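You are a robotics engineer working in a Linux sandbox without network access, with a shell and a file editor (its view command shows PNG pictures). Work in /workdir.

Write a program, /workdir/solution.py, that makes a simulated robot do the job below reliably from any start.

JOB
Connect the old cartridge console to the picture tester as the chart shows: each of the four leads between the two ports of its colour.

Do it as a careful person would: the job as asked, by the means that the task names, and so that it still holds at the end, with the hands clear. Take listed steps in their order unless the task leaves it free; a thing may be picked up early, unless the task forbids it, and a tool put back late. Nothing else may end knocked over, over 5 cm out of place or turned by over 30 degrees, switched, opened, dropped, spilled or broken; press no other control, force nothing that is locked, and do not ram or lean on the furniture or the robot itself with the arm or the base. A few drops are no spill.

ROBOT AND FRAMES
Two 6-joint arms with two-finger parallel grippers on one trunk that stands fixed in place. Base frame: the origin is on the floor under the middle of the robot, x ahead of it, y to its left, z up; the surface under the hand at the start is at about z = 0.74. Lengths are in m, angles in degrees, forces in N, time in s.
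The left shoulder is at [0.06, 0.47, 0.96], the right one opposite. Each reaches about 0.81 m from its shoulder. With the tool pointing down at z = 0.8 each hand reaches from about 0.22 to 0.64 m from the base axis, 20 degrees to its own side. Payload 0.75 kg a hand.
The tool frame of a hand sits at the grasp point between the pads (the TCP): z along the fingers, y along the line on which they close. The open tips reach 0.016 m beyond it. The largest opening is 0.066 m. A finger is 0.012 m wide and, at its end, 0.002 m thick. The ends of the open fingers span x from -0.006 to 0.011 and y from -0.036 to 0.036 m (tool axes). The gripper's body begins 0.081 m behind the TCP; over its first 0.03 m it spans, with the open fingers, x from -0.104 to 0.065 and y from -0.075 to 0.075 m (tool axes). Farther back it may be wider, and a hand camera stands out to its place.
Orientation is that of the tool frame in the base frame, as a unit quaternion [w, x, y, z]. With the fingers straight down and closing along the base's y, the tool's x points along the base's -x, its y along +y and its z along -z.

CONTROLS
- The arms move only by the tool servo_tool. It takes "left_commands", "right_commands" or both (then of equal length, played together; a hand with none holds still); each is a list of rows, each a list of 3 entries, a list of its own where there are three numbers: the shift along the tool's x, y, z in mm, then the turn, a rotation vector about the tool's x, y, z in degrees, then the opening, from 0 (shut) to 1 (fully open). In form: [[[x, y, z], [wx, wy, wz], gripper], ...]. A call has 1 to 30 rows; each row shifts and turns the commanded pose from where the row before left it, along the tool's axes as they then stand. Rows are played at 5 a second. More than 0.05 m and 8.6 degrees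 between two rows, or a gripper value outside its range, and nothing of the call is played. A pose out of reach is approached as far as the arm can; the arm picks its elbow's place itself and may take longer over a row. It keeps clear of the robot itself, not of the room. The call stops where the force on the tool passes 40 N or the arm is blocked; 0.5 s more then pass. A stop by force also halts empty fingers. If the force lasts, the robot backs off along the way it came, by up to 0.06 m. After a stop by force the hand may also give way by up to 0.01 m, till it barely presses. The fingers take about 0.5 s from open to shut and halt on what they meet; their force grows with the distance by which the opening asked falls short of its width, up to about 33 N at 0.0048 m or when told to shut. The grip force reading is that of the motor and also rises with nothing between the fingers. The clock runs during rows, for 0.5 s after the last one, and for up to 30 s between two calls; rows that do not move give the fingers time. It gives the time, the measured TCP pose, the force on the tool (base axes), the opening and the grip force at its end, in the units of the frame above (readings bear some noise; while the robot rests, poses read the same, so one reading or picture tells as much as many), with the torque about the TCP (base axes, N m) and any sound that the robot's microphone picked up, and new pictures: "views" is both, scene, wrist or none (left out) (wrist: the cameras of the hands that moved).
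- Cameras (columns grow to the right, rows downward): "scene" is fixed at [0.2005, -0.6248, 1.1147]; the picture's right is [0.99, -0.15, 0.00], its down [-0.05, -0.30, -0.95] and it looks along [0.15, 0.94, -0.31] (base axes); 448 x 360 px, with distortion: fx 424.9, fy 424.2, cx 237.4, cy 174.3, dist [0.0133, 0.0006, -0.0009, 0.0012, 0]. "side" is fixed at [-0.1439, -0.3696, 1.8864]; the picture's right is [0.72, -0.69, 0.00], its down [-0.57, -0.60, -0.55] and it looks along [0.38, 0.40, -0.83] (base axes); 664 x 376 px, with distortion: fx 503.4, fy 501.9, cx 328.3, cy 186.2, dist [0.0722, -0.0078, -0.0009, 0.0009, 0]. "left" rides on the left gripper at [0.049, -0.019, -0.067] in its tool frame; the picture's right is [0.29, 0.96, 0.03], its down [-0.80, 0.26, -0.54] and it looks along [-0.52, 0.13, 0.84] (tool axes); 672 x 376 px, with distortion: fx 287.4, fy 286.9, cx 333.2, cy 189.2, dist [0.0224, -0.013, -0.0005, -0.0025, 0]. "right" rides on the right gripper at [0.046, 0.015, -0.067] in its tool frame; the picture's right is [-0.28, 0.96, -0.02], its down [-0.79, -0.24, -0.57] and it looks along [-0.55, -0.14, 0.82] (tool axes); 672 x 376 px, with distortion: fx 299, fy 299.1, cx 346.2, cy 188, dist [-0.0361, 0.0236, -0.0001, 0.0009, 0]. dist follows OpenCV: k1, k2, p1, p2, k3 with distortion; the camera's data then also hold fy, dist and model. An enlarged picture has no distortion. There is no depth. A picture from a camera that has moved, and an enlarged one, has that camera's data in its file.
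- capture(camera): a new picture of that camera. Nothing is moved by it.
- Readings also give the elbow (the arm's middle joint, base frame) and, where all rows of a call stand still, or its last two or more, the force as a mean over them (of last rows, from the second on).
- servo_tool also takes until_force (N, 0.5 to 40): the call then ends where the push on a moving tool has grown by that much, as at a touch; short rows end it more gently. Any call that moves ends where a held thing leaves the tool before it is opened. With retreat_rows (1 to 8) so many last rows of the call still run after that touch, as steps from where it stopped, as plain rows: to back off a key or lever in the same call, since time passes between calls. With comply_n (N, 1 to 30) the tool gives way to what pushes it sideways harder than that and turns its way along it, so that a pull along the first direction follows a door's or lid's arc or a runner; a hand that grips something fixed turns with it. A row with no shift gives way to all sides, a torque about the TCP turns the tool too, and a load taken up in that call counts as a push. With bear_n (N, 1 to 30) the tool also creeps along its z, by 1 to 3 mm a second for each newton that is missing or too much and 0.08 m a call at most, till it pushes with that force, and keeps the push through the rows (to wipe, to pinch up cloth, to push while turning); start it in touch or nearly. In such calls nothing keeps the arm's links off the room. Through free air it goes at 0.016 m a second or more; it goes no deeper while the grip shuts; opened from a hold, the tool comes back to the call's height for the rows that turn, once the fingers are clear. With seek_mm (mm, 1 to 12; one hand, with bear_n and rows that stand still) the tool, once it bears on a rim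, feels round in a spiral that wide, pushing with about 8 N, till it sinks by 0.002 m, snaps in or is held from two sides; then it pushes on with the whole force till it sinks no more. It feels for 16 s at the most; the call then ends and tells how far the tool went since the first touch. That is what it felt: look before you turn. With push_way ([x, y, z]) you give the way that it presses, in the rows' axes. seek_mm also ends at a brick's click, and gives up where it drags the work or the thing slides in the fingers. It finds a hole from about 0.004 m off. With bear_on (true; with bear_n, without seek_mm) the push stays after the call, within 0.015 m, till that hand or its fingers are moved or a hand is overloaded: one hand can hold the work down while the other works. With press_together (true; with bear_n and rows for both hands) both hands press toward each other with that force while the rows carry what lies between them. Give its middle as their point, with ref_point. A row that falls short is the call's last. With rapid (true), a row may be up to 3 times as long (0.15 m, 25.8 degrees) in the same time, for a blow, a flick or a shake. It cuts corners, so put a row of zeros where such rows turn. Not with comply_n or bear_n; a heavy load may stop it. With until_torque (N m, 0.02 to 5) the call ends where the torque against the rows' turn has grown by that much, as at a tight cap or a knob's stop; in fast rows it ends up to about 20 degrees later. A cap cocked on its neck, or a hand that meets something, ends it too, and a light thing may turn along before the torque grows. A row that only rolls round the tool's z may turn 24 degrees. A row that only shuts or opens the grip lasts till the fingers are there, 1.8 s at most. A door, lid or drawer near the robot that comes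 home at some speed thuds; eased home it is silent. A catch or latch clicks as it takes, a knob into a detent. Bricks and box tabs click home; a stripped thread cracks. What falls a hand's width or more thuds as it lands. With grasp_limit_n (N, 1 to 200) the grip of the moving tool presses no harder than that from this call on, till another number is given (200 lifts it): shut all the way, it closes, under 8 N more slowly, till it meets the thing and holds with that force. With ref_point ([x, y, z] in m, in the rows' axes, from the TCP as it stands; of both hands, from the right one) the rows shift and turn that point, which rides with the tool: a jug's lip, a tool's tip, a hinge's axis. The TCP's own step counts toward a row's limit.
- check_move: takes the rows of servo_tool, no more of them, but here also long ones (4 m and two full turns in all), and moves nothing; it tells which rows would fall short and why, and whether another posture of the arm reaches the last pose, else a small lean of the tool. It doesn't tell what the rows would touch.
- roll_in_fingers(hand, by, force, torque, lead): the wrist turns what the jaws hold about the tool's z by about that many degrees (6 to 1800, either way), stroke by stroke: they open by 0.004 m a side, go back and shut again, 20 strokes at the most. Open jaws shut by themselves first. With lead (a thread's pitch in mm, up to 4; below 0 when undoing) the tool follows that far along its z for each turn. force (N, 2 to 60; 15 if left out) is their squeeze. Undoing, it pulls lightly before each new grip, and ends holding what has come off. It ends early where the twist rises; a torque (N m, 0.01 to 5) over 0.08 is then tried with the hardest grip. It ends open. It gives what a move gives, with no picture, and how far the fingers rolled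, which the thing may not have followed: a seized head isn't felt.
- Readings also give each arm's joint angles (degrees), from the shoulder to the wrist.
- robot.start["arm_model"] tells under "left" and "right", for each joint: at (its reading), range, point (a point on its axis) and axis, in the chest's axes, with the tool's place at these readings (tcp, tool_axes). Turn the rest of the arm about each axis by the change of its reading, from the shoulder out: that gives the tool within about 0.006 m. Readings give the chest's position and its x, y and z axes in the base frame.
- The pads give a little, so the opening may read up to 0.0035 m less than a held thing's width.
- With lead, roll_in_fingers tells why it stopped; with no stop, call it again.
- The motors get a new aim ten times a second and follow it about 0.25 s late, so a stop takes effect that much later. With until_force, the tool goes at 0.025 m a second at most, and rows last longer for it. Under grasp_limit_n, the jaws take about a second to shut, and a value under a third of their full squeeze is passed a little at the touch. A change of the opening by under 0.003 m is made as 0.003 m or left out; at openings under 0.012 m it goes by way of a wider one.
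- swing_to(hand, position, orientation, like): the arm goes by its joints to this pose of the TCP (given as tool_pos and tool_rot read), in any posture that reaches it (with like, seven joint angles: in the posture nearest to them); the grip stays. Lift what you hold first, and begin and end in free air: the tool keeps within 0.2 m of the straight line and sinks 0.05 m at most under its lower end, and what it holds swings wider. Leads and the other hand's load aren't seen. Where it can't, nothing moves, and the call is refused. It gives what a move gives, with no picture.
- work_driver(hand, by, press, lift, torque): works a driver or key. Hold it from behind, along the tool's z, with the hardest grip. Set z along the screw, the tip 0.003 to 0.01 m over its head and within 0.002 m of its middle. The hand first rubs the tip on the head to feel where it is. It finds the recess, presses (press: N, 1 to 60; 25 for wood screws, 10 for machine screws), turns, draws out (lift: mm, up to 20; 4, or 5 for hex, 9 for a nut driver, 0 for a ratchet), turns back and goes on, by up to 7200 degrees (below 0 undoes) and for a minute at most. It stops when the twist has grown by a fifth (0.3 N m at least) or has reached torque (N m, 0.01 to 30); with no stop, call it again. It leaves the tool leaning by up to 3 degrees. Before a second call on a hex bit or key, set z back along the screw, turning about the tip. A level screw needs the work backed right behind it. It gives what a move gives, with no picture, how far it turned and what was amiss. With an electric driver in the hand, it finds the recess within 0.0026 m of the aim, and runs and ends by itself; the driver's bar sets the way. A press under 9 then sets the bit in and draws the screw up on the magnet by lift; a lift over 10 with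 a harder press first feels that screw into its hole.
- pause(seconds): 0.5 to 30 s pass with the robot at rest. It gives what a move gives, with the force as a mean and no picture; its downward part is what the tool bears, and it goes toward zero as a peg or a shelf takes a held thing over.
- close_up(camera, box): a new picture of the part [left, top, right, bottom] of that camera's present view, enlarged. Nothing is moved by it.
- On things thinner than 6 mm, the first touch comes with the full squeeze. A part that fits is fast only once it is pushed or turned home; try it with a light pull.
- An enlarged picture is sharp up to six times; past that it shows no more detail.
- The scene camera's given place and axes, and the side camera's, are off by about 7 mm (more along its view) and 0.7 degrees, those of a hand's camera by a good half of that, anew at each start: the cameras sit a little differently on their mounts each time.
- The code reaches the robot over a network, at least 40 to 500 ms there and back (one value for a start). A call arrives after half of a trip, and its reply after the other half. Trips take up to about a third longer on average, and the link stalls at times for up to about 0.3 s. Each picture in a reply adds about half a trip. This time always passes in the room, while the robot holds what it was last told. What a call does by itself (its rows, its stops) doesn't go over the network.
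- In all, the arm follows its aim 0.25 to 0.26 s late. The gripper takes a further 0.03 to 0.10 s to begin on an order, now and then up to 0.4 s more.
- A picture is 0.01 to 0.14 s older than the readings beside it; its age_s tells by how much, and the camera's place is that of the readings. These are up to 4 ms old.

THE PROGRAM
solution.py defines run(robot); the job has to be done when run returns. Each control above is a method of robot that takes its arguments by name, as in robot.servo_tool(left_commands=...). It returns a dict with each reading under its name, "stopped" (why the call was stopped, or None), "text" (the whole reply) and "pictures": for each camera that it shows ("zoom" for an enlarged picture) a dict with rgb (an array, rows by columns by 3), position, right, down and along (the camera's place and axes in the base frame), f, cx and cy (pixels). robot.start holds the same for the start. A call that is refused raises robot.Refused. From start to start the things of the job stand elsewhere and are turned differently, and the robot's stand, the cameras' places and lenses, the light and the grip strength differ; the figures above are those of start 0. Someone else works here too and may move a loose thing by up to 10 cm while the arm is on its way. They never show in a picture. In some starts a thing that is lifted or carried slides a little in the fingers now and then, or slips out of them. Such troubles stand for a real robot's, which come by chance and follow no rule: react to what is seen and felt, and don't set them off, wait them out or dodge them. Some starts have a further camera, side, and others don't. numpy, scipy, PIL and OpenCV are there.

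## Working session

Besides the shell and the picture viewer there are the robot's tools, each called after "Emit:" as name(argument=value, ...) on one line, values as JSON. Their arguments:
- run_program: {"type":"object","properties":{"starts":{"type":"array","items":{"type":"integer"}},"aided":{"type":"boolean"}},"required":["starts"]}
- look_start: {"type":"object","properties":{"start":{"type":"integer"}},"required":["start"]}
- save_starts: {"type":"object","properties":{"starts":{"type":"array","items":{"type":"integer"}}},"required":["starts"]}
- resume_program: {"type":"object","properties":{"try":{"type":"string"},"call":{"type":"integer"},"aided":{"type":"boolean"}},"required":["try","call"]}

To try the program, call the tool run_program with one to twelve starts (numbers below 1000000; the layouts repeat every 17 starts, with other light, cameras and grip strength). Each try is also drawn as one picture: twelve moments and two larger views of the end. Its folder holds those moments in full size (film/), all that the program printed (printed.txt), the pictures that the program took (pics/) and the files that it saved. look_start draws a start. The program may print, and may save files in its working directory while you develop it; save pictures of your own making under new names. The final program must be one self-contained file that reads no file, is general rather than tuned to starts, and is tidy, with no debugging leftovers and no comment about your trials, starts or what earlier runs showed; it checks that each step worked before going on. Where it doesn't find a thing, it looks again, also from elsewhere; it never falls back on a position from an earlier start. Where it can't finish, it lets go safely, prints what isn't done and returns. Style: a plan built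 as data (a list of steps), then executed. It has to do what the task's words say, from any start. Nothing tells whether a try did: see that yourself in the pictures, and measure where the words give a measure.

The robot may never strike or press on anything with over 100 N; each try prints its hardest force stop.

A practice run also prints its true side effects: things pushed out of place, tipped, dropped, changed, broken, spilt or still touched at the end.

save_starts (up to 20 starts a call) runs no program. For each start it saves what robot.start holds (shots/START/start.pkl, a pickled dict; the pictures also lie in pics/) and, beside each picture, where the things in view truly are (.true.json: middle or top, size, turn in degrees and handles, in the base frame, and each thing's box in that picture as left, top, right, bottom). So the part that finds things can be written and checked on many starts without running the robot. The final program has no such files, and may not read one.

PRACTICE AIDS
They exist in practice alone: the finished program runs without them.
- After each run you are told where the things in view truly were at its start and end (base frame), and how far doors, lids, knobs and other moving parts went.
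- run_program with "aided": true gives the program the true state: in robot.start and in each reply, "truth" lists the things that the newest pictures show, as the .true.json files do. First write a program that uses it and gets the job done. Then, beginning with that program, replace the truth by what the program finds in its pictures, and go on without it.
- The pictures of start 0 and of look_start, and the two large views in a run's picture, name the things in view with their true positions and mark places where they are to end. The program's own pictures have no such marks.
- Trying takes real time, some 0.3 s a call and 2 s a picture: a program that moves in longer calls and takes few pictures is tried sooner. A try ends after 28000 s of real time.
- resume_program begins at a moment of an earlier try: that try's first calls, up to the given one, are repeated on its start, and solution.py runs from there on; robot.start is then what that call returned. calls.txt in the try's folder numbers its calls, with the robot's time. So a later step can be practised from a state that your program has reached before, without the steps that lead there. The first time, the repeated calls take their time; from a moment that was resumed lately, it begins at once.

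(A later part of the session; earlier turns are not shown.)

Emit:
run_program(starts=[54,81,39,44,57,59,62,65,111,52,80,83])

```text
start 54: the program ran to its end; ended at 1413 s after 1003 calls; force stops 0; side effects: none; picture: runs/059_start54/film.png
truly, at the start (base frame, m): red lead middle [0.238, -0.036, 0.745]; red plug middle [0.256, 0.247, 0.748], turned -4.0 degrees; red plug middle [0.221, -0.318, 0.748], turned -4.0 degrees; black lead middle [0.288, -0.028, 0.745]; black plug middle [0.299, 0.255, 0.748], turned -2.0 degrees; black plug middle [0.278, -0.312, 0.748], turned -2.0 degrees; yellow lead middle [0.333, -0.107, 0.745]; yellow plug middle [0.312, 0.175, 0.748], turned 5.0 degrees; yellow plug middle [0.358, -0.389, 0.748], turned 4.0 degrees; white lead middle [0.371, -0.007, 0.745]; white plug middle [0.387, 0.272, 0.748], turned -6.0 degrees; white plug middle [0.331, -0.281, 0.748], turned -26.0 degrees; picture tester middle [0.445, -0.195, 0.783], turned -83.0 degrees; old cartridge console middle [0.458, 0.051, 0.787], turned -92.0 degrees; wiring chart middle [0.642, -0.02, 0.884], turned -93.0 degrees
truly, at the end (base frame, m): red lead middle [0.291, -0.069, 0.757]; red plug middle [0.388, -0.004, 0.776], turned 82.0 degrees; red plug middle [0.382, -0.177, 0.776], turned -85.0 degrees; black lead middle [0.3, -0.066, 0.752]; black plug middle [0.4, 0.128, 0.776], turned -91.0 degrees; black plug middle [0.396, -0.275, 0.776], turned 100.0 degrees; yellow lead middle [0.32, -0.121, 0.753]; yellow plug middle [0.394, 0.072, 0.776], turned -91.0 degrees; yellow plug middle [0.388, -0.221, 0.777], turned 98.0 degrees; white lead middle [0.324, -0.065, 0.758]; white plug middle [0.391, 0.034, 0.777], turned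 -95.0 degrees; white plug middle [0.377, -0.141, 0.776], turned 100.0 degrees; picture tester middle [0.451, -0.199, 0.783], turned -82.0 degrees
connect tester white: the plug has slipped out of the fingers
connect tester white: the port is not where it was
connect tester white: the port is not where it was
connect tester white: the plug does not snap in

start 81: the program ran to its end; ended at 1175 s after 750 calls; force stops 0; side effects: none; picture: runs/059_start81/film.png
truly, at the start (base frame, m): red lead middle [0.247, -0.042, 0.749]; red plug middle [0.26, 0.241, 0.752], turned -3.0 degrees; red plug middle [0.233, -0.325, 0.752], turned -3.0 degrees; black lead middle [0.306, 0.063, 0.751]; black plug middle [0.326, 0.342, 0.752], turned -5.0 degrees; black plug middle [0.266, -0.214, 0.752], turned -5.0 degrees; yellow lead middle [0.303, -0.045, 0.749]; yellow plug middle [0.395, 0.21, 0.753], turned -47.0 degrees; yellow plug middle [0.278, -0.325, 0.752], turned -4.0 degrees; white lead middle [0.36, 0.03, 0.749]; white plug middle [0.385, 0.312, 0.752], turned -5.0 degrees; white plug middle [0.336, -0.253, 0.752], turned -5.0 degrees; picture tester middle [0.442, -0.15, 0.789], turned -99.0 degrees; old cartridge console middle [0.468, 0.116, 0.793], turned -113.0 degrees; wiring chart middle [0.661, -0.004, 0.881], turned -94.0 degrees
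truly, at the end (base frame, m): red lead middle [0.275, -0.034, 0.759]; red plug middle [0.405, 0.067, 0.782], turned 63.0 degrees; red plug middle [0.381, -0.114, 0.783], turned 80.0 degrees; black lead middle [0.34, 0.023, 0.759]; black plug middle [0.453, 0.196, 0.782], turned -97.0 degrees; black plug middle [0.37, -0.216, 0.782], turned 87.0 degrees; yellow lead middle [0.311, -0.038, 0.76]; yellow plug middle [0.43, 0.141, 0.782], turned -105.0 degrees; yellow plug middle [0.376, -0.159, 0.783], turned 75.0 degrees; white lead middle [0.35, 0.036, 0.766]; white plug middle [0.418, 0.105, 0.782], turned 68.0 degrees; white plug middle [0.385, -0.076, 0.782], turned 86.0 degrees; picture tester middle [0.445, -0.153, 0.789], turned -96.0 degrees

start 39: the program ran to its end; ended at 921 s after 706 calls; force stops 0; side effects: none; picture: runs/059_start39/film.png
truly, at the start (base frame, m): red lead middle [0.254, -0.014, 0.739]; red plug middle [0.246, 0.269, 0.743], turned 2.0 degrees; red plug middle [0.262, -0.298, 0.743], turned 2.0 degrees; black lead middle [0.316, -0.087, 0.739]; black plug middle [0.289, 0.196, 0.743], turned 5.0 degrees; black plug middle [0.343, -0.37, 0.743], turned 5.0 degrees; yellow lead middle [0.332, 0.034, 0.739]; yellow plug middle [0.318, 0.317, 0.743], turned 3.0 degrees; yellow plug middle [0.348, -0.25, 0.743], turned 3.0 degrees; white lead middle [0.398, 0.033, 0.739]; white plug middle [0.393, 0.316, 0.743], turned 1.0 degrees; white plug middle [0.402, -0.251, 0.743], turned 1.0 degrees; old cartridge console middle [0.477, 0.118, 0.783], turned -96.0 degrees; picture tester middle [0.495, -0.138, 0.779], turned -90.0 degrees; wiring chart middle [0.667, -0.025, 0.861], turned -89.0 degrees
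truly, at the end (base frame, m): red lead middle [0.314, -0.026, 0.753]; red plug middle [0.408, 0.065, 0.772], turned -93.0 degrees; red plug middle [0.425, -0.114, 0.773], turned 95.0 degrees; black lead middle [0.343, -0.025, 0.748]; black plug middle [0.427, 0.2, 0.772], turned -92.0 degrees; black plug middle [0.431, -0.215, 0.773], turned 85.0 degrees; yellow lead middle [0.333, 0.025, 0.75]; yellow plug middle [0.419, 0.143, 0.772], turned -98.0 degrees; yellow plug middle [0.426, -0.158, 0.773], turned 87.0 degrees; white lead middle [0.35, 0.066, 0.752]; white plug middle [0.413, 0.104, 0.772], turned 78.0 degrees; white plug middle [0.423, -0.074, 0.773], turned -87.0 degrees

start 44: the program ran to its end; ended at 950 s after 747 calls; force stops 0; side effects: none; picture: runs/059_start44/film.png
truly, at the start (base frame, m): red lead middle [0.34, 0.16, 0.736]; red plug middle [0.399, 0.436, 0.739], turned -14.0 degrees; red plug middle [0.28, -0.115, 0.739], turned -6.0 degrees; black lead middle [0.339, 0.089, 0.739]; black plug middle [0.344, 0.37, 0.739], turned -4.0 degrees; black plug middle [0.297, -0.187, 0.739], turned 166.0 degrees; yellow lead middle [0.364, 0.086, 0.736]; yellow plug middle [0.393, 0.368, 0.739], turned -7.0 degrees; yellow plug middle [0.337, -0.197, 0.739], turned -5.0 degrees; white lead middle [0.401, 0.065, 0.736]; white plug middle [0.428, 0.348, 0.739], turned -5.0 degrees; white plug middle [0.374, -0.217, 0.739], turned -5.0 degrees; old cartridge console middle [0.519, 0.241, 0.78], turned -89.0 degrees; picture tester middle [0.485, -0.048, 0.776], turned -97.0 degrees; wiring chart middle [0.694, 0.074, 0.861], turned -92.0 degrees
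truly, at the end (base frame, m): red lead middle [0.34, 0.133, 0.747]; red plug middle [0.451, 0.174, 0.77], turned -93.0 degrees; red plug middle [0.42, -0.012, 0.768], turned 92.0 degrees; black lead middle [0.344, 0.088, 0.748]; black plug middle [0.45, 0.312, 0.769], turned -89.0 degrees; black plug middle [0.411, -0.113, 0.771], turned -93.0 degrees; yellow lead middle [0.354, 0.086, 0.746]; yellow plug middle [0.45, 0.253, 0.769], turned -87.0 degrees; yellow plug middle [0.417, -0.056, 0.769], turned 92.0 degrees; white lead middle [0.351, 0.073, 0.752]; white plug middle [0.451, 0.214, 0.769], turned -76.0 degrees; white plug middle [0.425, 0.027, 0.768], turned -98.0 degrees; old cartridge console middle [0.519, 0.242, 0.78], turned -90.0 degrees
truly, parts that move: light switch rocker turns from -7 (shut) to 7 (open) degrees: 7 at the start, 7 to 7 on the way, 7 at the end

start 57: the program ran to its end; ended at 1158 s after 974 calls; force stops 0; side effects: none; picture: runs/059_start57/film.png
truly, at the start (base frame, m): red lead middle [0.294, 0.101, 0.749]; red plug middle [0.267, 0.383, 0.752], turned 5.0 degrees; red plug middle [0.32, -0.181, 0.752], turned 5.0 degrees; black lead middle [0.333, 0.031, 0.749]; black plug middle [0.316, 0.314, 0.752], turned 3.0 degrees; black plug middle [0.351, -0.252, 0.752], turned 3.0 degrees; yellow lead middle [0.381, 0.124, 0.749]; yellow plug middle [0.356, 0.406, 0.752], turned 5.0 degrees; yellow plug middle [0.406, -0.158, 0.752], turned 5.0 degrees; white lead middle [0.415, 0.121, 0.749]; white plug middle [0.389, 0.403, 0.752], turned 5.0 degrees; white plug middle [0.44, -0.162, 0.752], turned 5.0 degrees; picture tester middle [0.536, -0.012, 0.787], turned -84.0 degrees; old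 cartridge console middle [0.492, 0.295, 0.791], turned -85.0 degrees; wiring chart middle [0.72, 0.134, 0.883], turned -86.0 degrees
truly, at the end (base frame, m): red lead middle [0.326, 0.104, 0.759]; red plug middle [0.431, 0.231, 0.781], turned -87.0 degrees; red plug middle [0.476, 0.007, 0.781], turned 92.0 degrees; black lead middle [0.381, 0.124, 0.76]; black plug middle [0.422, 0.365, 0.78], turned -75.0 degrees; black plug middle [0.488, -0.091, 0.781], turned 91.0 degrees; yellow lead middle [0.382, 0.137, 0.757]; yellow plug middle [0.426, 0.308, 0.781], turned 94.0 degrees; yellow plug middle [0.481, -0.037, 0.781], turned 93.0 degrees; white lead middle [0.381, 0.101, 0.759]; white plug middle [0.429, 0.269, 0.781], turned -84.0 degrees; white plug middle [0.47, 0.044, 0.781], turned 100.0 degrees; old cartridge console middle [0.493, 0.301, 0.791], turned -86.0 degrees
connect tester white: the plug does not snap in

start 59: the program ran to its end; ended at 979 s after 666 calls; force stops 0; side effects: none; picture: runs/059_start59/film.png
truly, at the start (base frame, m): red lead middle [0.294, 0.076, 0.737]; red plug middle [0.311, 0.359, 0.74], turned -3.0 degrees; red plug middle [0.277, -0.206, 0.74], turned -3.0 degrees; black lead middle [0.321, 0.141, 0.737]; black plug middle [0.322, 0.425, 0.74], turned 0.0 degrees; black plug middle [0.321, -0.142, 0.74], turned 0.0 degrees; yellow lead middle [0.396, 0.175, 0.737]; yellow plug middle [0.431, 0.455, 0.74], turned -7.0 degrees; yellow plug middle [0.36, -0.106, 0.74], turned -7.0 degrees; white lead middle [0.404, 0.079, 0.738]; white plug middle [0.398, 0.361, 0.74], turned 1.0 degrees; white plug middle [0.408, -0.204, 0.74], turned 1.0 degrees; picture tester middle [0.514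, -0.037, 0.774], turned -99.0 degrees; old cartridge console middle [0.518, 0.225, 0.778], turned -101.0 degrees; wiring chart middle [0.712, 0.101, 0.866], turned -91.0 degrees
truly, at the end (base frame, m): red lead middle [0.324, 0.084, 0.747]; red plug middle [0.44, 0.179, 0.768], turned -103.0 degrees; red plug middle [0.454, -0.001, 0.77], turned 42.0 degrees; black lead middle [0.355, 0.122, 0.745]; black plug middle [0.468, 0.307, 0.768], turned -4.0 degrees; black plug middle [0.442, -0.097, 0.768], turned 85.0 degrees; yellow lead middle [0.385, 0.096, 0.747]; yellow plug middle [0.456, 0.251, 0.768], turned -99.0 degrees; yellow plug middle [0.45, -0.043, 0.769], turned -96.0 degrees; white lead middle [0.379, 0.073, 0.75]; white plug middle [0.447, 0.215, 0.768], turned -96.0 degrees; white plug middle [0.46, 0.036, 0.768], turned 88.0 degrees; old cartridge console middle [0.517, 0.227, 0.778], turned -102.0 degrees
truly, parts that move: light switch rocker turns from -7 (shut) to 7 (open) degrees: 7 at the start, 7 to 7 on the way, 7 at the end

start 62: the program ran to its end; ended at 882 s after 690 calls; force stops 0; side effects: none; picture: runs/059_start62/film.png
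truly, at the start (base frame, m): red lead middle [0.311, 0.029, 0.742]; red plug middle [0.307, 0.312, 0.745], turned 1.0 degrees; red plug middle [0.316, -0.255, 0.745], turned 0.0 degrees; black lead middle [0.339, 0.117, 0.743]; black plug middle [0.367, 0.4, 0.745], turned -5.0 degrees; black plug middle [0.278, -0.155, 0.746], turned -38.0 degrees; yellow lead middle [0.397, 0.025, 0.744]; yellow plug middle [0.39, 0.3, 0.745], turned 20.0 degrees; yellow plug middle [0.368, -0.254, 0.745], turned 176.0 degrees; white lead middle [0.426, 0.146, 0.742]; white plug middle [0.466, 0.426, 0.745], turned -8.0 degrees; white plug middle [0.367, -0.131, 0.745], turned -18.0 degrees; picture tester middle [0.507, -0.096, 0.781], turned -67.0 degrees; old cartridge console middle [0.518, 0.175, 0.786], turned -95.0 degrees
truly, at the end (base frame, m): red lead middle [0.329, 0.011, 0.752]; red plug middle [0.441, 0.121, 0.775], turned -98.0 degrees; red plug middle [0.432, -0.093, 0.776], turned 110.0 degrees; black lead middle [0.391, 0.034, 0.765]; black plug middle [0.459, 0.255, 0.775], turned -89.0 degrees; black plug middle [0.471, -0.186, 0.776], turned 109.0 degrees; yellow lead middle [0.377, 0.009, 0.752]; yellow plug middle [0.452, 0.198, 0.775], turned -100.0 degrees; yellow plug middle [0.449, -0.135, 0.776], turned -70.0 degrees; white lead middle [0.372, 0.078, 0.754]; white plug middle [0.447, 0.159, 0.775], turned -99.0 degrees; white plug middle [0.417, -0.058, 0.775], turned -66.0 degrees; old cartridge console middle [0.517, 0.177, 0.786], turned -98.0 degrees

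start 65: the program ran to its end; ended at 874 s after 688 calls; force stops 0; side effects: none; picture: runs/059_start65/film.png
truly, at the start (base frame, m): red lead middle [0.325, 0.001, 0.736]; red plug middle [0.293, 0.279, 0.739], turned 6.0 degrees; red plug middle [0.354, -0.277, 0.739], turned 4.0 degrees; black lead middle [0.32, 0.071, 0.737]; black plug middle [0.347, 0.353, 0.739], turned -4.0 degrees; black plug middle [0.312, -0.212, 0.739], turned -2.0 degrees; yellow lead middle [0.367, 0.068, 0.736]; yellow plug middle [0.383, 0.351, 0.739], turned -4.0 degrees; yellow plug middle [0.36, -0.215, 0.739], turned 0.0 degrees; white lead middle [0.401, 0.067, 0.736]; white plug middle [0.419, 0.349, 0.739], turned -4.0 degrees; white plug middle [0.384, -0.216, 0.739], turned -4.0 degrees; picture tester middle [0.484, -0.06, 0.774], turned -90.0 degrees; old cartridge console middle [0.513, 0.213, 0.779], turned -81.0 degrees; wiring chart middle [0.691, -0.019, 0.864], turned -96.0 degrees
truly, at the end (base frame, m): red lead middle [0.337, 0.008, 0.75]; red plug middle [0.457, 0.14, 0.768], turned -80.0 degrees; red plug middle [0.418, -0.031, 0.77], turned 60.0 degrees; black lead middle [0.335, 0.067, 0.744]; black plug middle [0.438, 0.271, 0.768], turned -79.0 degrees; black plug middle [0.419, -0.13, 0.768], turned 90.0 degrees; yellow lead middle [0.339, 0.049, 0.748]; yellow plug middle [0.446, 0.215, 0.768], turned -82.0 degrees; yellow plug middle [0.418, -0.075, 0.768], turned -90.0 degrees; white lead middle [0.338, 0.058, 0.753]; white plug middle [0.452, 0.177, 0.768], turned -81.0 degrees; white plug middle [0.417, 0.007, 0.768], turned -88.0 degrees; old cartridge console middle [0.512, 0.213, 0.779], turned -82.0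 degrees

start 111: the program ran to its end; ended at 1092 s after 794 calls; force stops 0; side effects: none; picture: runs/059_start111/film.png
truly, at the start (base frame, m): red lead middle [0.222, -0.048, 0.733]; red plug middle [0.254, 0.234, 0.736], turned -6.0 degrees; red plug middle [0.19, -0.33, 0.736], turned -7.0 degrees; black lead middle [0.275, -0.036, 0.733]; black plug middle [0.302, 0.247, 0.736], turned -5.0 degrees; black plug middle [0.248, -0.319, 0.736], turned -6.0 degrees; yellow lead middle [0.307, -0.032, 0.733]; yellow plug middle [0.334, 0.25, 0.736], turned -5.0 degrees; yellow plug middle [0.282, -0.315, 0.736], turned -5.0 degrees; white lead middle [0.368, -0.094, 0.733]; white plug middle [0.386, 0.189, 0.736], turned -4.0 degrees; white plug middle [0.351, -0.377, 0.736], turned -4.0 degrees; old cartridge console middle [0.467, 0.111, 0.777], turned -95.0 degrees; picture tester middle [0.434, -0.165, 0.773], turned -95.0 degrees; wiring chart middle [0.643, -0.063, 0.867], turned -95.0 degrees
truly, at the end (base frame, m): red lead middle [0.29, -0.021, 0.746]; red plug middle [0.393, 0.051, 0.766], turned -94.0 degrees; red plug middle [0.399, -0.128, 0.766], turned 83.0 degrees; black lead middle [0.303, -0.027, 0.742]; black plug middle [0.406, 0.188, 0.766], turned -87.0 degrees; black plug middle [0.387, -0.231, 0.766], turned 83.0 degrees; yellow lead middle [0.306, -0.035, 0.743]; yellow plug middle [0.401, 0.129, 0.766], turned -93.0 degrees; yellow plug middle [0.393, -0.174, 0.766], turned 83.0 degrees; white lead middle [0.318, -0.063, 0.747]; white plug middle [0.397, 0.09, 0.766], turned -93.0 degrees; white plug middle [0.404, -0.09, 0.768], turned -94.0 degrees; light switch rocker middle [0.696, -0.51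, 1.183], turned to 7.0 degrees (shut -7.0, open 7.0); picture tester middle [0.463, -0.168, 0.773], turned -97.0 degrees
truly, parts that move: light switch rocker turns from -7 (shut) to 7 (open) degrees: 7 at the start, 7 to 7 on the way, 7 at the end

start 52: the program ran to its end; ended at 978 s after 780 calls; force stops 0; side effects: none; picture: runs/059_start52/film.png
truly, at the start (base frame, m): red lead middle [0.337, 0.176, 0.748]; red plug middle [0.361, 0.457, 0.75], turned -6.0 degrees; red plug middle [0.308, -0.104, 0.75], turned -5.0 degrees; black lead middle [0.334, 0.035, 0.748]; black plug middle [0.38, 0.313, 0.75], turned -19.0 degrees; black plug middle [0.307, -0.247, 0.75], turned -5.0 degrees; yellow lead middle [0.406, 0.172, 0.747]; yellow plug middle [0.426, 0.455, 0.75], turned -4.0 degrees; yellow plug middle [0.387, -0.111, 0.75], turned -4.0 degrees; white lead middle [0.454, 0.149, 0.747]; white plug middle [0.485, 0.431, 0.75], turned -6.0 degrees; white plug middle [0.423, -0.133, 0.75], turned -6.0 degrees; old cartridge console middle [0.546, 0.247, 0.791], turned -87.0 degrees; picture tester middle [0.535, -0.07, 0.786], turned -89.0 degrees; wiring chart middle [0.728, 0.09, 0.888], turned -92.0 degrees
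truly, at the end (base frame, m): red lead middle [0.374, 0.119, 0.758]; red plug middle [0.478, 0.182, 0.781], turned -92.0 degrees; red plug middle [0.467, -0.041, 0.78], turned 88.0 degrees; black lead middle [0.397, 0.086, 0.758]; black plug middle [0.477, 0.319, 0.78], turned -81.0 degrees; black plug middle [0.469, -0.143, 0.781], turned 84.0 degrees; yellow lead middle [0.388, 0.122, 0.76]; yellow plug middle [0.477, 0.26, 0.781], turned -94.0 degrees; yellow plug middle [0.468, -0.086, 0.78], turned -89.0 degrees; white lead middle [0.366, 0.13, 0.763]; white plug middle [0.478, 0.221, 0.779], turned -85.0 degrees; white plug middle [0.466, -0.002, 0.779], turned -88.0 degrees; old cartridge console middle [0.546, 0.249, 0.791], turned -90.0 degrees
truly, parts that move: light switch rocker turns from -7 (shut) to 7 (open) degrees: 7 at the start, 7 to 7 on the way, 7 at the end

start 80: the program ran to its end; ended at 1051 s after 767 calls; force stops 0; side effects: none; picture: runs/059_start80/film.png
truly, at the start (base frame, m): red lead middle [0.266, 0.068, 0.748]; red plug middle [0.247, 0.351, 0.751], turned 4.0 degrees; red plug middle [0.285, -0.214, 0.751], turned 4.0 degrees; black lead middle [0.299, 0.102, 0.748]; black plug middle [0.284, 0.385, 0.751], turned 3.0 degrees; black plug middle [0.315, -0.182, 0.751], turned 3.0 degrees; yellow lead middle [0.382, -0.013, 0.748]; yellow plug middle [0.343, 0.267, 0.751], turned 8.0 degrees; yellow plug middle [0.422, -0.293, 0.751], turned 8.0 degrees; white lead middle [0.428, 0.07, 0.748]; white plug middle [0.415, 0.353, 0.751], turned 0.0 degrees; white plug middle [0.442, -0.213, 0.751], turned 3.0 degrees; old cartridge console middle [0.485, 0.204, 0.79], turned -81.0 degrees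; picture tester middle [0.506, -0.038, 0.786], turned -86.0 degrees; wiring chart middle [0.691, 0.082, 0.889], turned -87.0 degrees
truly, at the end (base frame, m): red lead middle [0.315, 0.056, 0.759]; red plug middle [0.422, 0.144, 0.781], turned -98.0 degrees; red plug middle [0.438, -0.012, 0.78], turned 95.0 degrees; black lead middle [0.324, 0.079, 0.757]; black plug middle [0.415, 0.277, 0.779], turned -81.0 degrees; black plug middle [0.445, -0.11, 0.779], turned 96.0 degrees; yellow lead middle [0.369, 0.009, 0.76]; yellow plug middle [0.417, 0.22, 0.779], turned -83.0 degrees; yellow plug middle [0.441, -0.055, 0.78], turned 94.0 degrees; white lead middle [0.357, 0.147, 0.767]; white plug middle [0.42, 0.183, 0.781], turned -87.0 degrees; white plug middle [0.435, 0.027, 0.78], turned 89.0 degrees; old cartridge console middle [0.485, 0.213, 0.79], turned -86.0 degrees
truly, parts that move: light switch rocker turns from -7 (shut) to 7 (open) degrees: 7 at the start, 7 to 7 on the way, 7 at the end
connect console white: the plug is not where it was
connect console white: the plug is not where it was
connect console white: the plug is not where it was

start 83: the program ran to its end; ended at 850 s after 713 calls; force stops 0; side effects: none; picture: runs/059_start83/film.png
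truly, at the start (base frame, m): red lead middle [0.273, 0.042, 0.736]; red plug middle [0.273, 0.325, 0.739], turned 0.0 degrees; red plug middle [0.272, -0.241, 0.739], turned 0.0 degrees; black lead middle [0.316, 0.024, 0.736]; black plug middle [0.308, 0.308, 0.739], turned 2.0 degrees; black plug middle [0.325, -0.26, 0.739], turned 2.0 degrees; yellow lead middle [0.355, 0.037, 0.736]; yellow plug middle [0.349, 0.32, 0.739], turned 1.0 degrees; yellow plug middle [0.361, -0.246, 0.739], turned 1.0 degrees; white lead middle [0.422, 0.042, 0.736]; white plug middle [0.391, 0.323, 0.739], turned 6.0 degrees; white plug middle [0.453, -0.24, 0.739], turned 6.0 degrees; picture tester middle [0.497, -0.067, 0.775], turned -86.0 degrees; old cartridge console middle [0.486, 0.211, 0.779], turned -100.0 degrees
truly, at the end (base frame, m): red lead middle [0.298, 0.048, 0.747]; red plug middle [0.407, 0.162, 0.769], turned -108.0 degrees; red plug middle [0.429, -0.04, 0.767], turned 105.0 degrees; black lead middle [0.348, 0.072, 0.751]; black plug middle [0.434, 0.293, 0.768], turned -98.0 degrees; black plug middle [0.435, -0.14, 0.768], turned 95.0 degrees; yellow lead middle [0.35, 0.037, 0.75]; yellow plug middle [0.422, 0.238, 0.769], turned -103.0 degrees; yellow plug middle [0.432, -0.085, 0.769], turned -84.0 degrees; white lead middle [0.33, 0.059, 0.747]; white plug middle [0.414, 0.2, 0.768], turned 83.0 degrees; white plug middle [0.427, -0.002, 0.769], turned 93.0 degrees; old cartridge console middle [0.485, 0.213, 0.779], turned -102.0 degrees
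truly, parts that move: light switch rocker turns from -7 (shut) to 7 (open) degrees: 7 at the start, 7 to 7 on the way, 7 at the end
```

```bash
cd /workdir; for d in runs/059_*; do echo "${d##*start}: $(cut -c1-150 $d/printed.txt | tr '\n' '|')"; done; head -c 600 runs/059_start54/calls.txt; ls runs/059_start54/pics | tail -4
```

```text
111: 
39: 
44: 
52: 
54: connect tester white: the plug has slipped out of the fingers|connect tester white: the port is not where it was|connect tester white: the port is not where it was|connect tester white: the plug does not snap in|
57: connect tester white: the plug does not snap in|
59: 
62: 
65: 
80: connect console white: the plug is not where it was|connect console white: the plug is not where it was|connect console white: the plug is not where it was|
81: 
83: 
1 1.5 s swing_to
2 3.1 s swing_to
3 4.7 s swing_to
4 6.2 s swing_to
5 7.6 s swing_to
6 9.0 s swing_to
7 9.2 s close_up
8 10.0 s close_up
9 16.7 s swing_to
10 16.9 s close_up
11 23.6 s swing_to
12 25.0 s swing_to
13 26.4 s swing_to
14 27.9 s swing_to
15 29.4 s swing_to
16 30.9 s swing_to
17 31.1 s close_up
18 31.8 s close_up
19 38.3 s swing_to
20 38.5 s close_up
21 46.5 s swing_to
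22 47.9 s swing_to
23 49.4 s swing_to
24 50.9 s swing_to
25 52.4 s swing_to
26 53.7 s servo_tool
27 53.9 s close_up
28 61.3 s servo_tool
29 62.8 s servo_tool
30 63.7 s servo_tool
31 64.6 s servo_tool
32 65.5 s servo_t988_zoom.json
988_zoom.png
993_zoom.json
993_zoom.png
```

```bash
cd /workdir && ls runs | tail -15 && ls runs/059_* | head -60 && wc -l solution.py
```

```text
058_start66
058_start67
058_start94
059_start111
059_start39
059_start44
059_start52
059_start54
059_start57
059_start59
059_start62
059_start65
059_start80
059_start81
059_start83
runs/059_start111:
calls.txt
film
film.png
pics
printed.txt
solution.py

runs/059_start39:
calls.txt
film
film.png
pics
printed.txt
solution.py

runs/059_start44:
calls.txt
film
film.png
pics
printed.txt
solution.py

runs/059_start52:
calls.txt
film
film.png
pics
printed.txt
solution.py

runs/059_start54:
calls.txt
film
film.png
pics
printed.txt
solution.py

runs/059_start57:
calls.txt
film
film.png
pics
printed.txt
solution.py

runs/059_start59:
calls.txt
film
film.png
pics
printed.txt
solution.py

runs/059_start62:
calls.txt
film
film.png
1293 solution.py
```

```bash
cd /workdir && for s in 54 57 80; do echo == $s; cat runs/059_start$s/printed.txt; ls runs/059_start$s/pics | tail -12; ls runs/059_start$s/film; done; cmp solution.py runs/059_start54/solution.py && echo same
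```

```text
== 54
connect tester white: the plug has slipped out of the fingers
connect tester white: the port is not where it was
connect tester white: the port is not where it was
connect tester white: the plug does not snap in
977_zoom.json
977_zoom.png
978_zoom.json
978_zoom.png
985_zoom.json
985_zoom.png
987_zoom.json
987_zoom.png
988_zoom.json
988_zoom.png
993_zoom.json
993_zoom.png
00_0s.png
01_46s.png
02_97s.png
03_142s.png
04_221s.png
05_316s.png
06_496s.png
07_680s.png
08_842s.png
09_985s.png
10_1213s.png
11_1413s.png
== 57
connect tester white: the plug does not snap in
982_zoom.json
982_zoom.png
984_zoom.json
984_zoom.png
994_zoom.json
994_zoom.png
995_zoom.json
995_zoom.png
997_zoom.json
997_zoom.png
998_zoom.json
998_zoom.png
00_0s.png
01_42s.png
02_95s.png
03_134s.png
04_188s.png
05_263s.png
06_406s.png
07_565s.png
08_698s.png
09_819s.png
10_1019s.png
11_1158s.png
== 80
connect console white: the plug is not where it was
connect console white: the plug is not where it was
connect console white: the plug is not where it was
807_zoom.json
807_zoom.png
809_zoom.json
809_zoom.png
810_zoom.json
810_zoom.png
818_zoom.json
818_zoom.png
820_zoom.json
820_zoom.png
821_zoom.json
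821_zoom.png
00_0s.png
01_44s.png
02_80s.png
03_118s.png
04_172s.png
05_238s.png
06_374s.png
07_513s.png
08_665s.png
09_782s.png
10_919s.png
11_1051s.png
same
```

View /workdir/runs/059_start54/film.png

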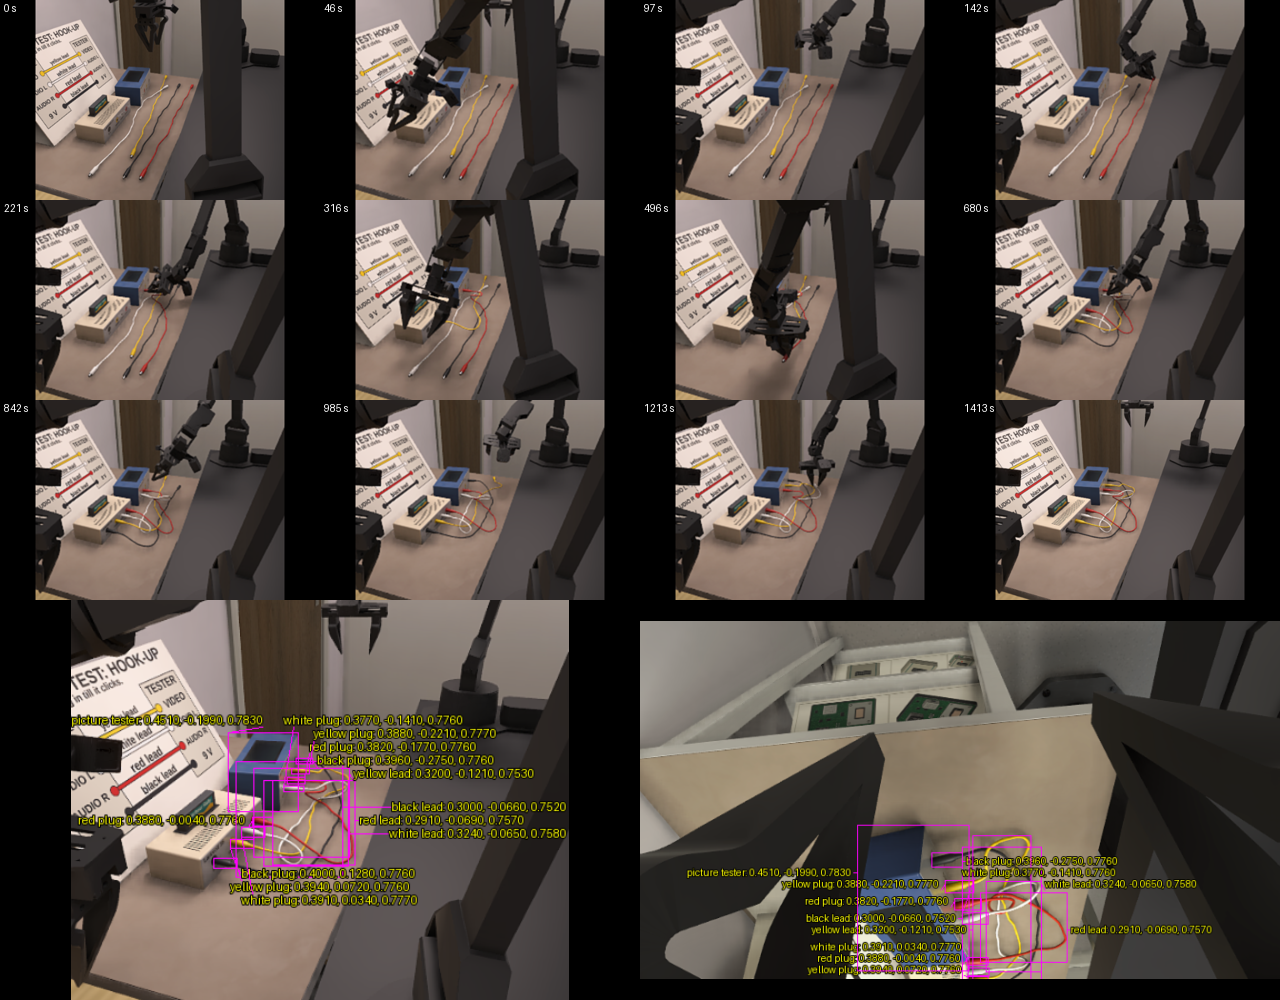

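```bash
cd /workdir && cat > t40.py <<'E'
import sys,glob,re,os
from PIL import Image, ImageDraw
run=sys.argv[1]; starts=sys.argv[2].split(','); n=int(sys.argv[3])
W=420;H=250
im=Image.new('RGB',(W*n,H*len(starts)))
for r,s in enumerate(starts):
    fs=sorted(glob.glob(f'runs/{run}_start{s}/pics/*.png'),key=lambda f:int(os.path.basename(f).split('_')[0]))
    for c,f in enumerate(fs[-n:]):
        a=Image.open(f).convert('RGB'); a.thumbnail((W,H)); im.paste(a,(c*W,r*H))
        ImageDraw.Draw(im).text((c*W+3,r*H+3),s+' '+os.path.basename(f),fill=(0,255,0))
im.save('v/a.png')
E
python t40.py 059 54,57,80 4; tail -30 runs/059_start54/calls.txt | cut -c1-200
```

```text
974 1344.1 s close_up
975 1345.3 s close_up
976 1351.7 s servo_tool
977 1352.0 s close_up
978 1352.5 s close_up
979 1358.9 s servo_tool
980 1360.0 s servo_tool
981 1361.1 s servo_tool
982 1362.0 s servo_tool
983 1363.4 s servo_tool
984 1364.5 s servo_tool
985 1365.8 s swing_to
986 1367.2 s swing_to
987 1367.4 s close_up
988 1375.7 s swing_to
989 1375.8 s close_up
990 1386.1 s close_up
991 1387.8 s swing_to
992 1389.2 s swing_to
993 1390.7 s swing_to
994 1392.2 s swing_to
995 1393.7 s swing_to
996 1395.1 s swing_to
997 1395.3 s close_up
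998 1402.9 s swing_to
999 1403.1 s close_up
1000 1408.1 s close_up
1001 1409.7 s swing_to
1002 1411.2 s swing_to
1003 1412.6 s swing_to
```

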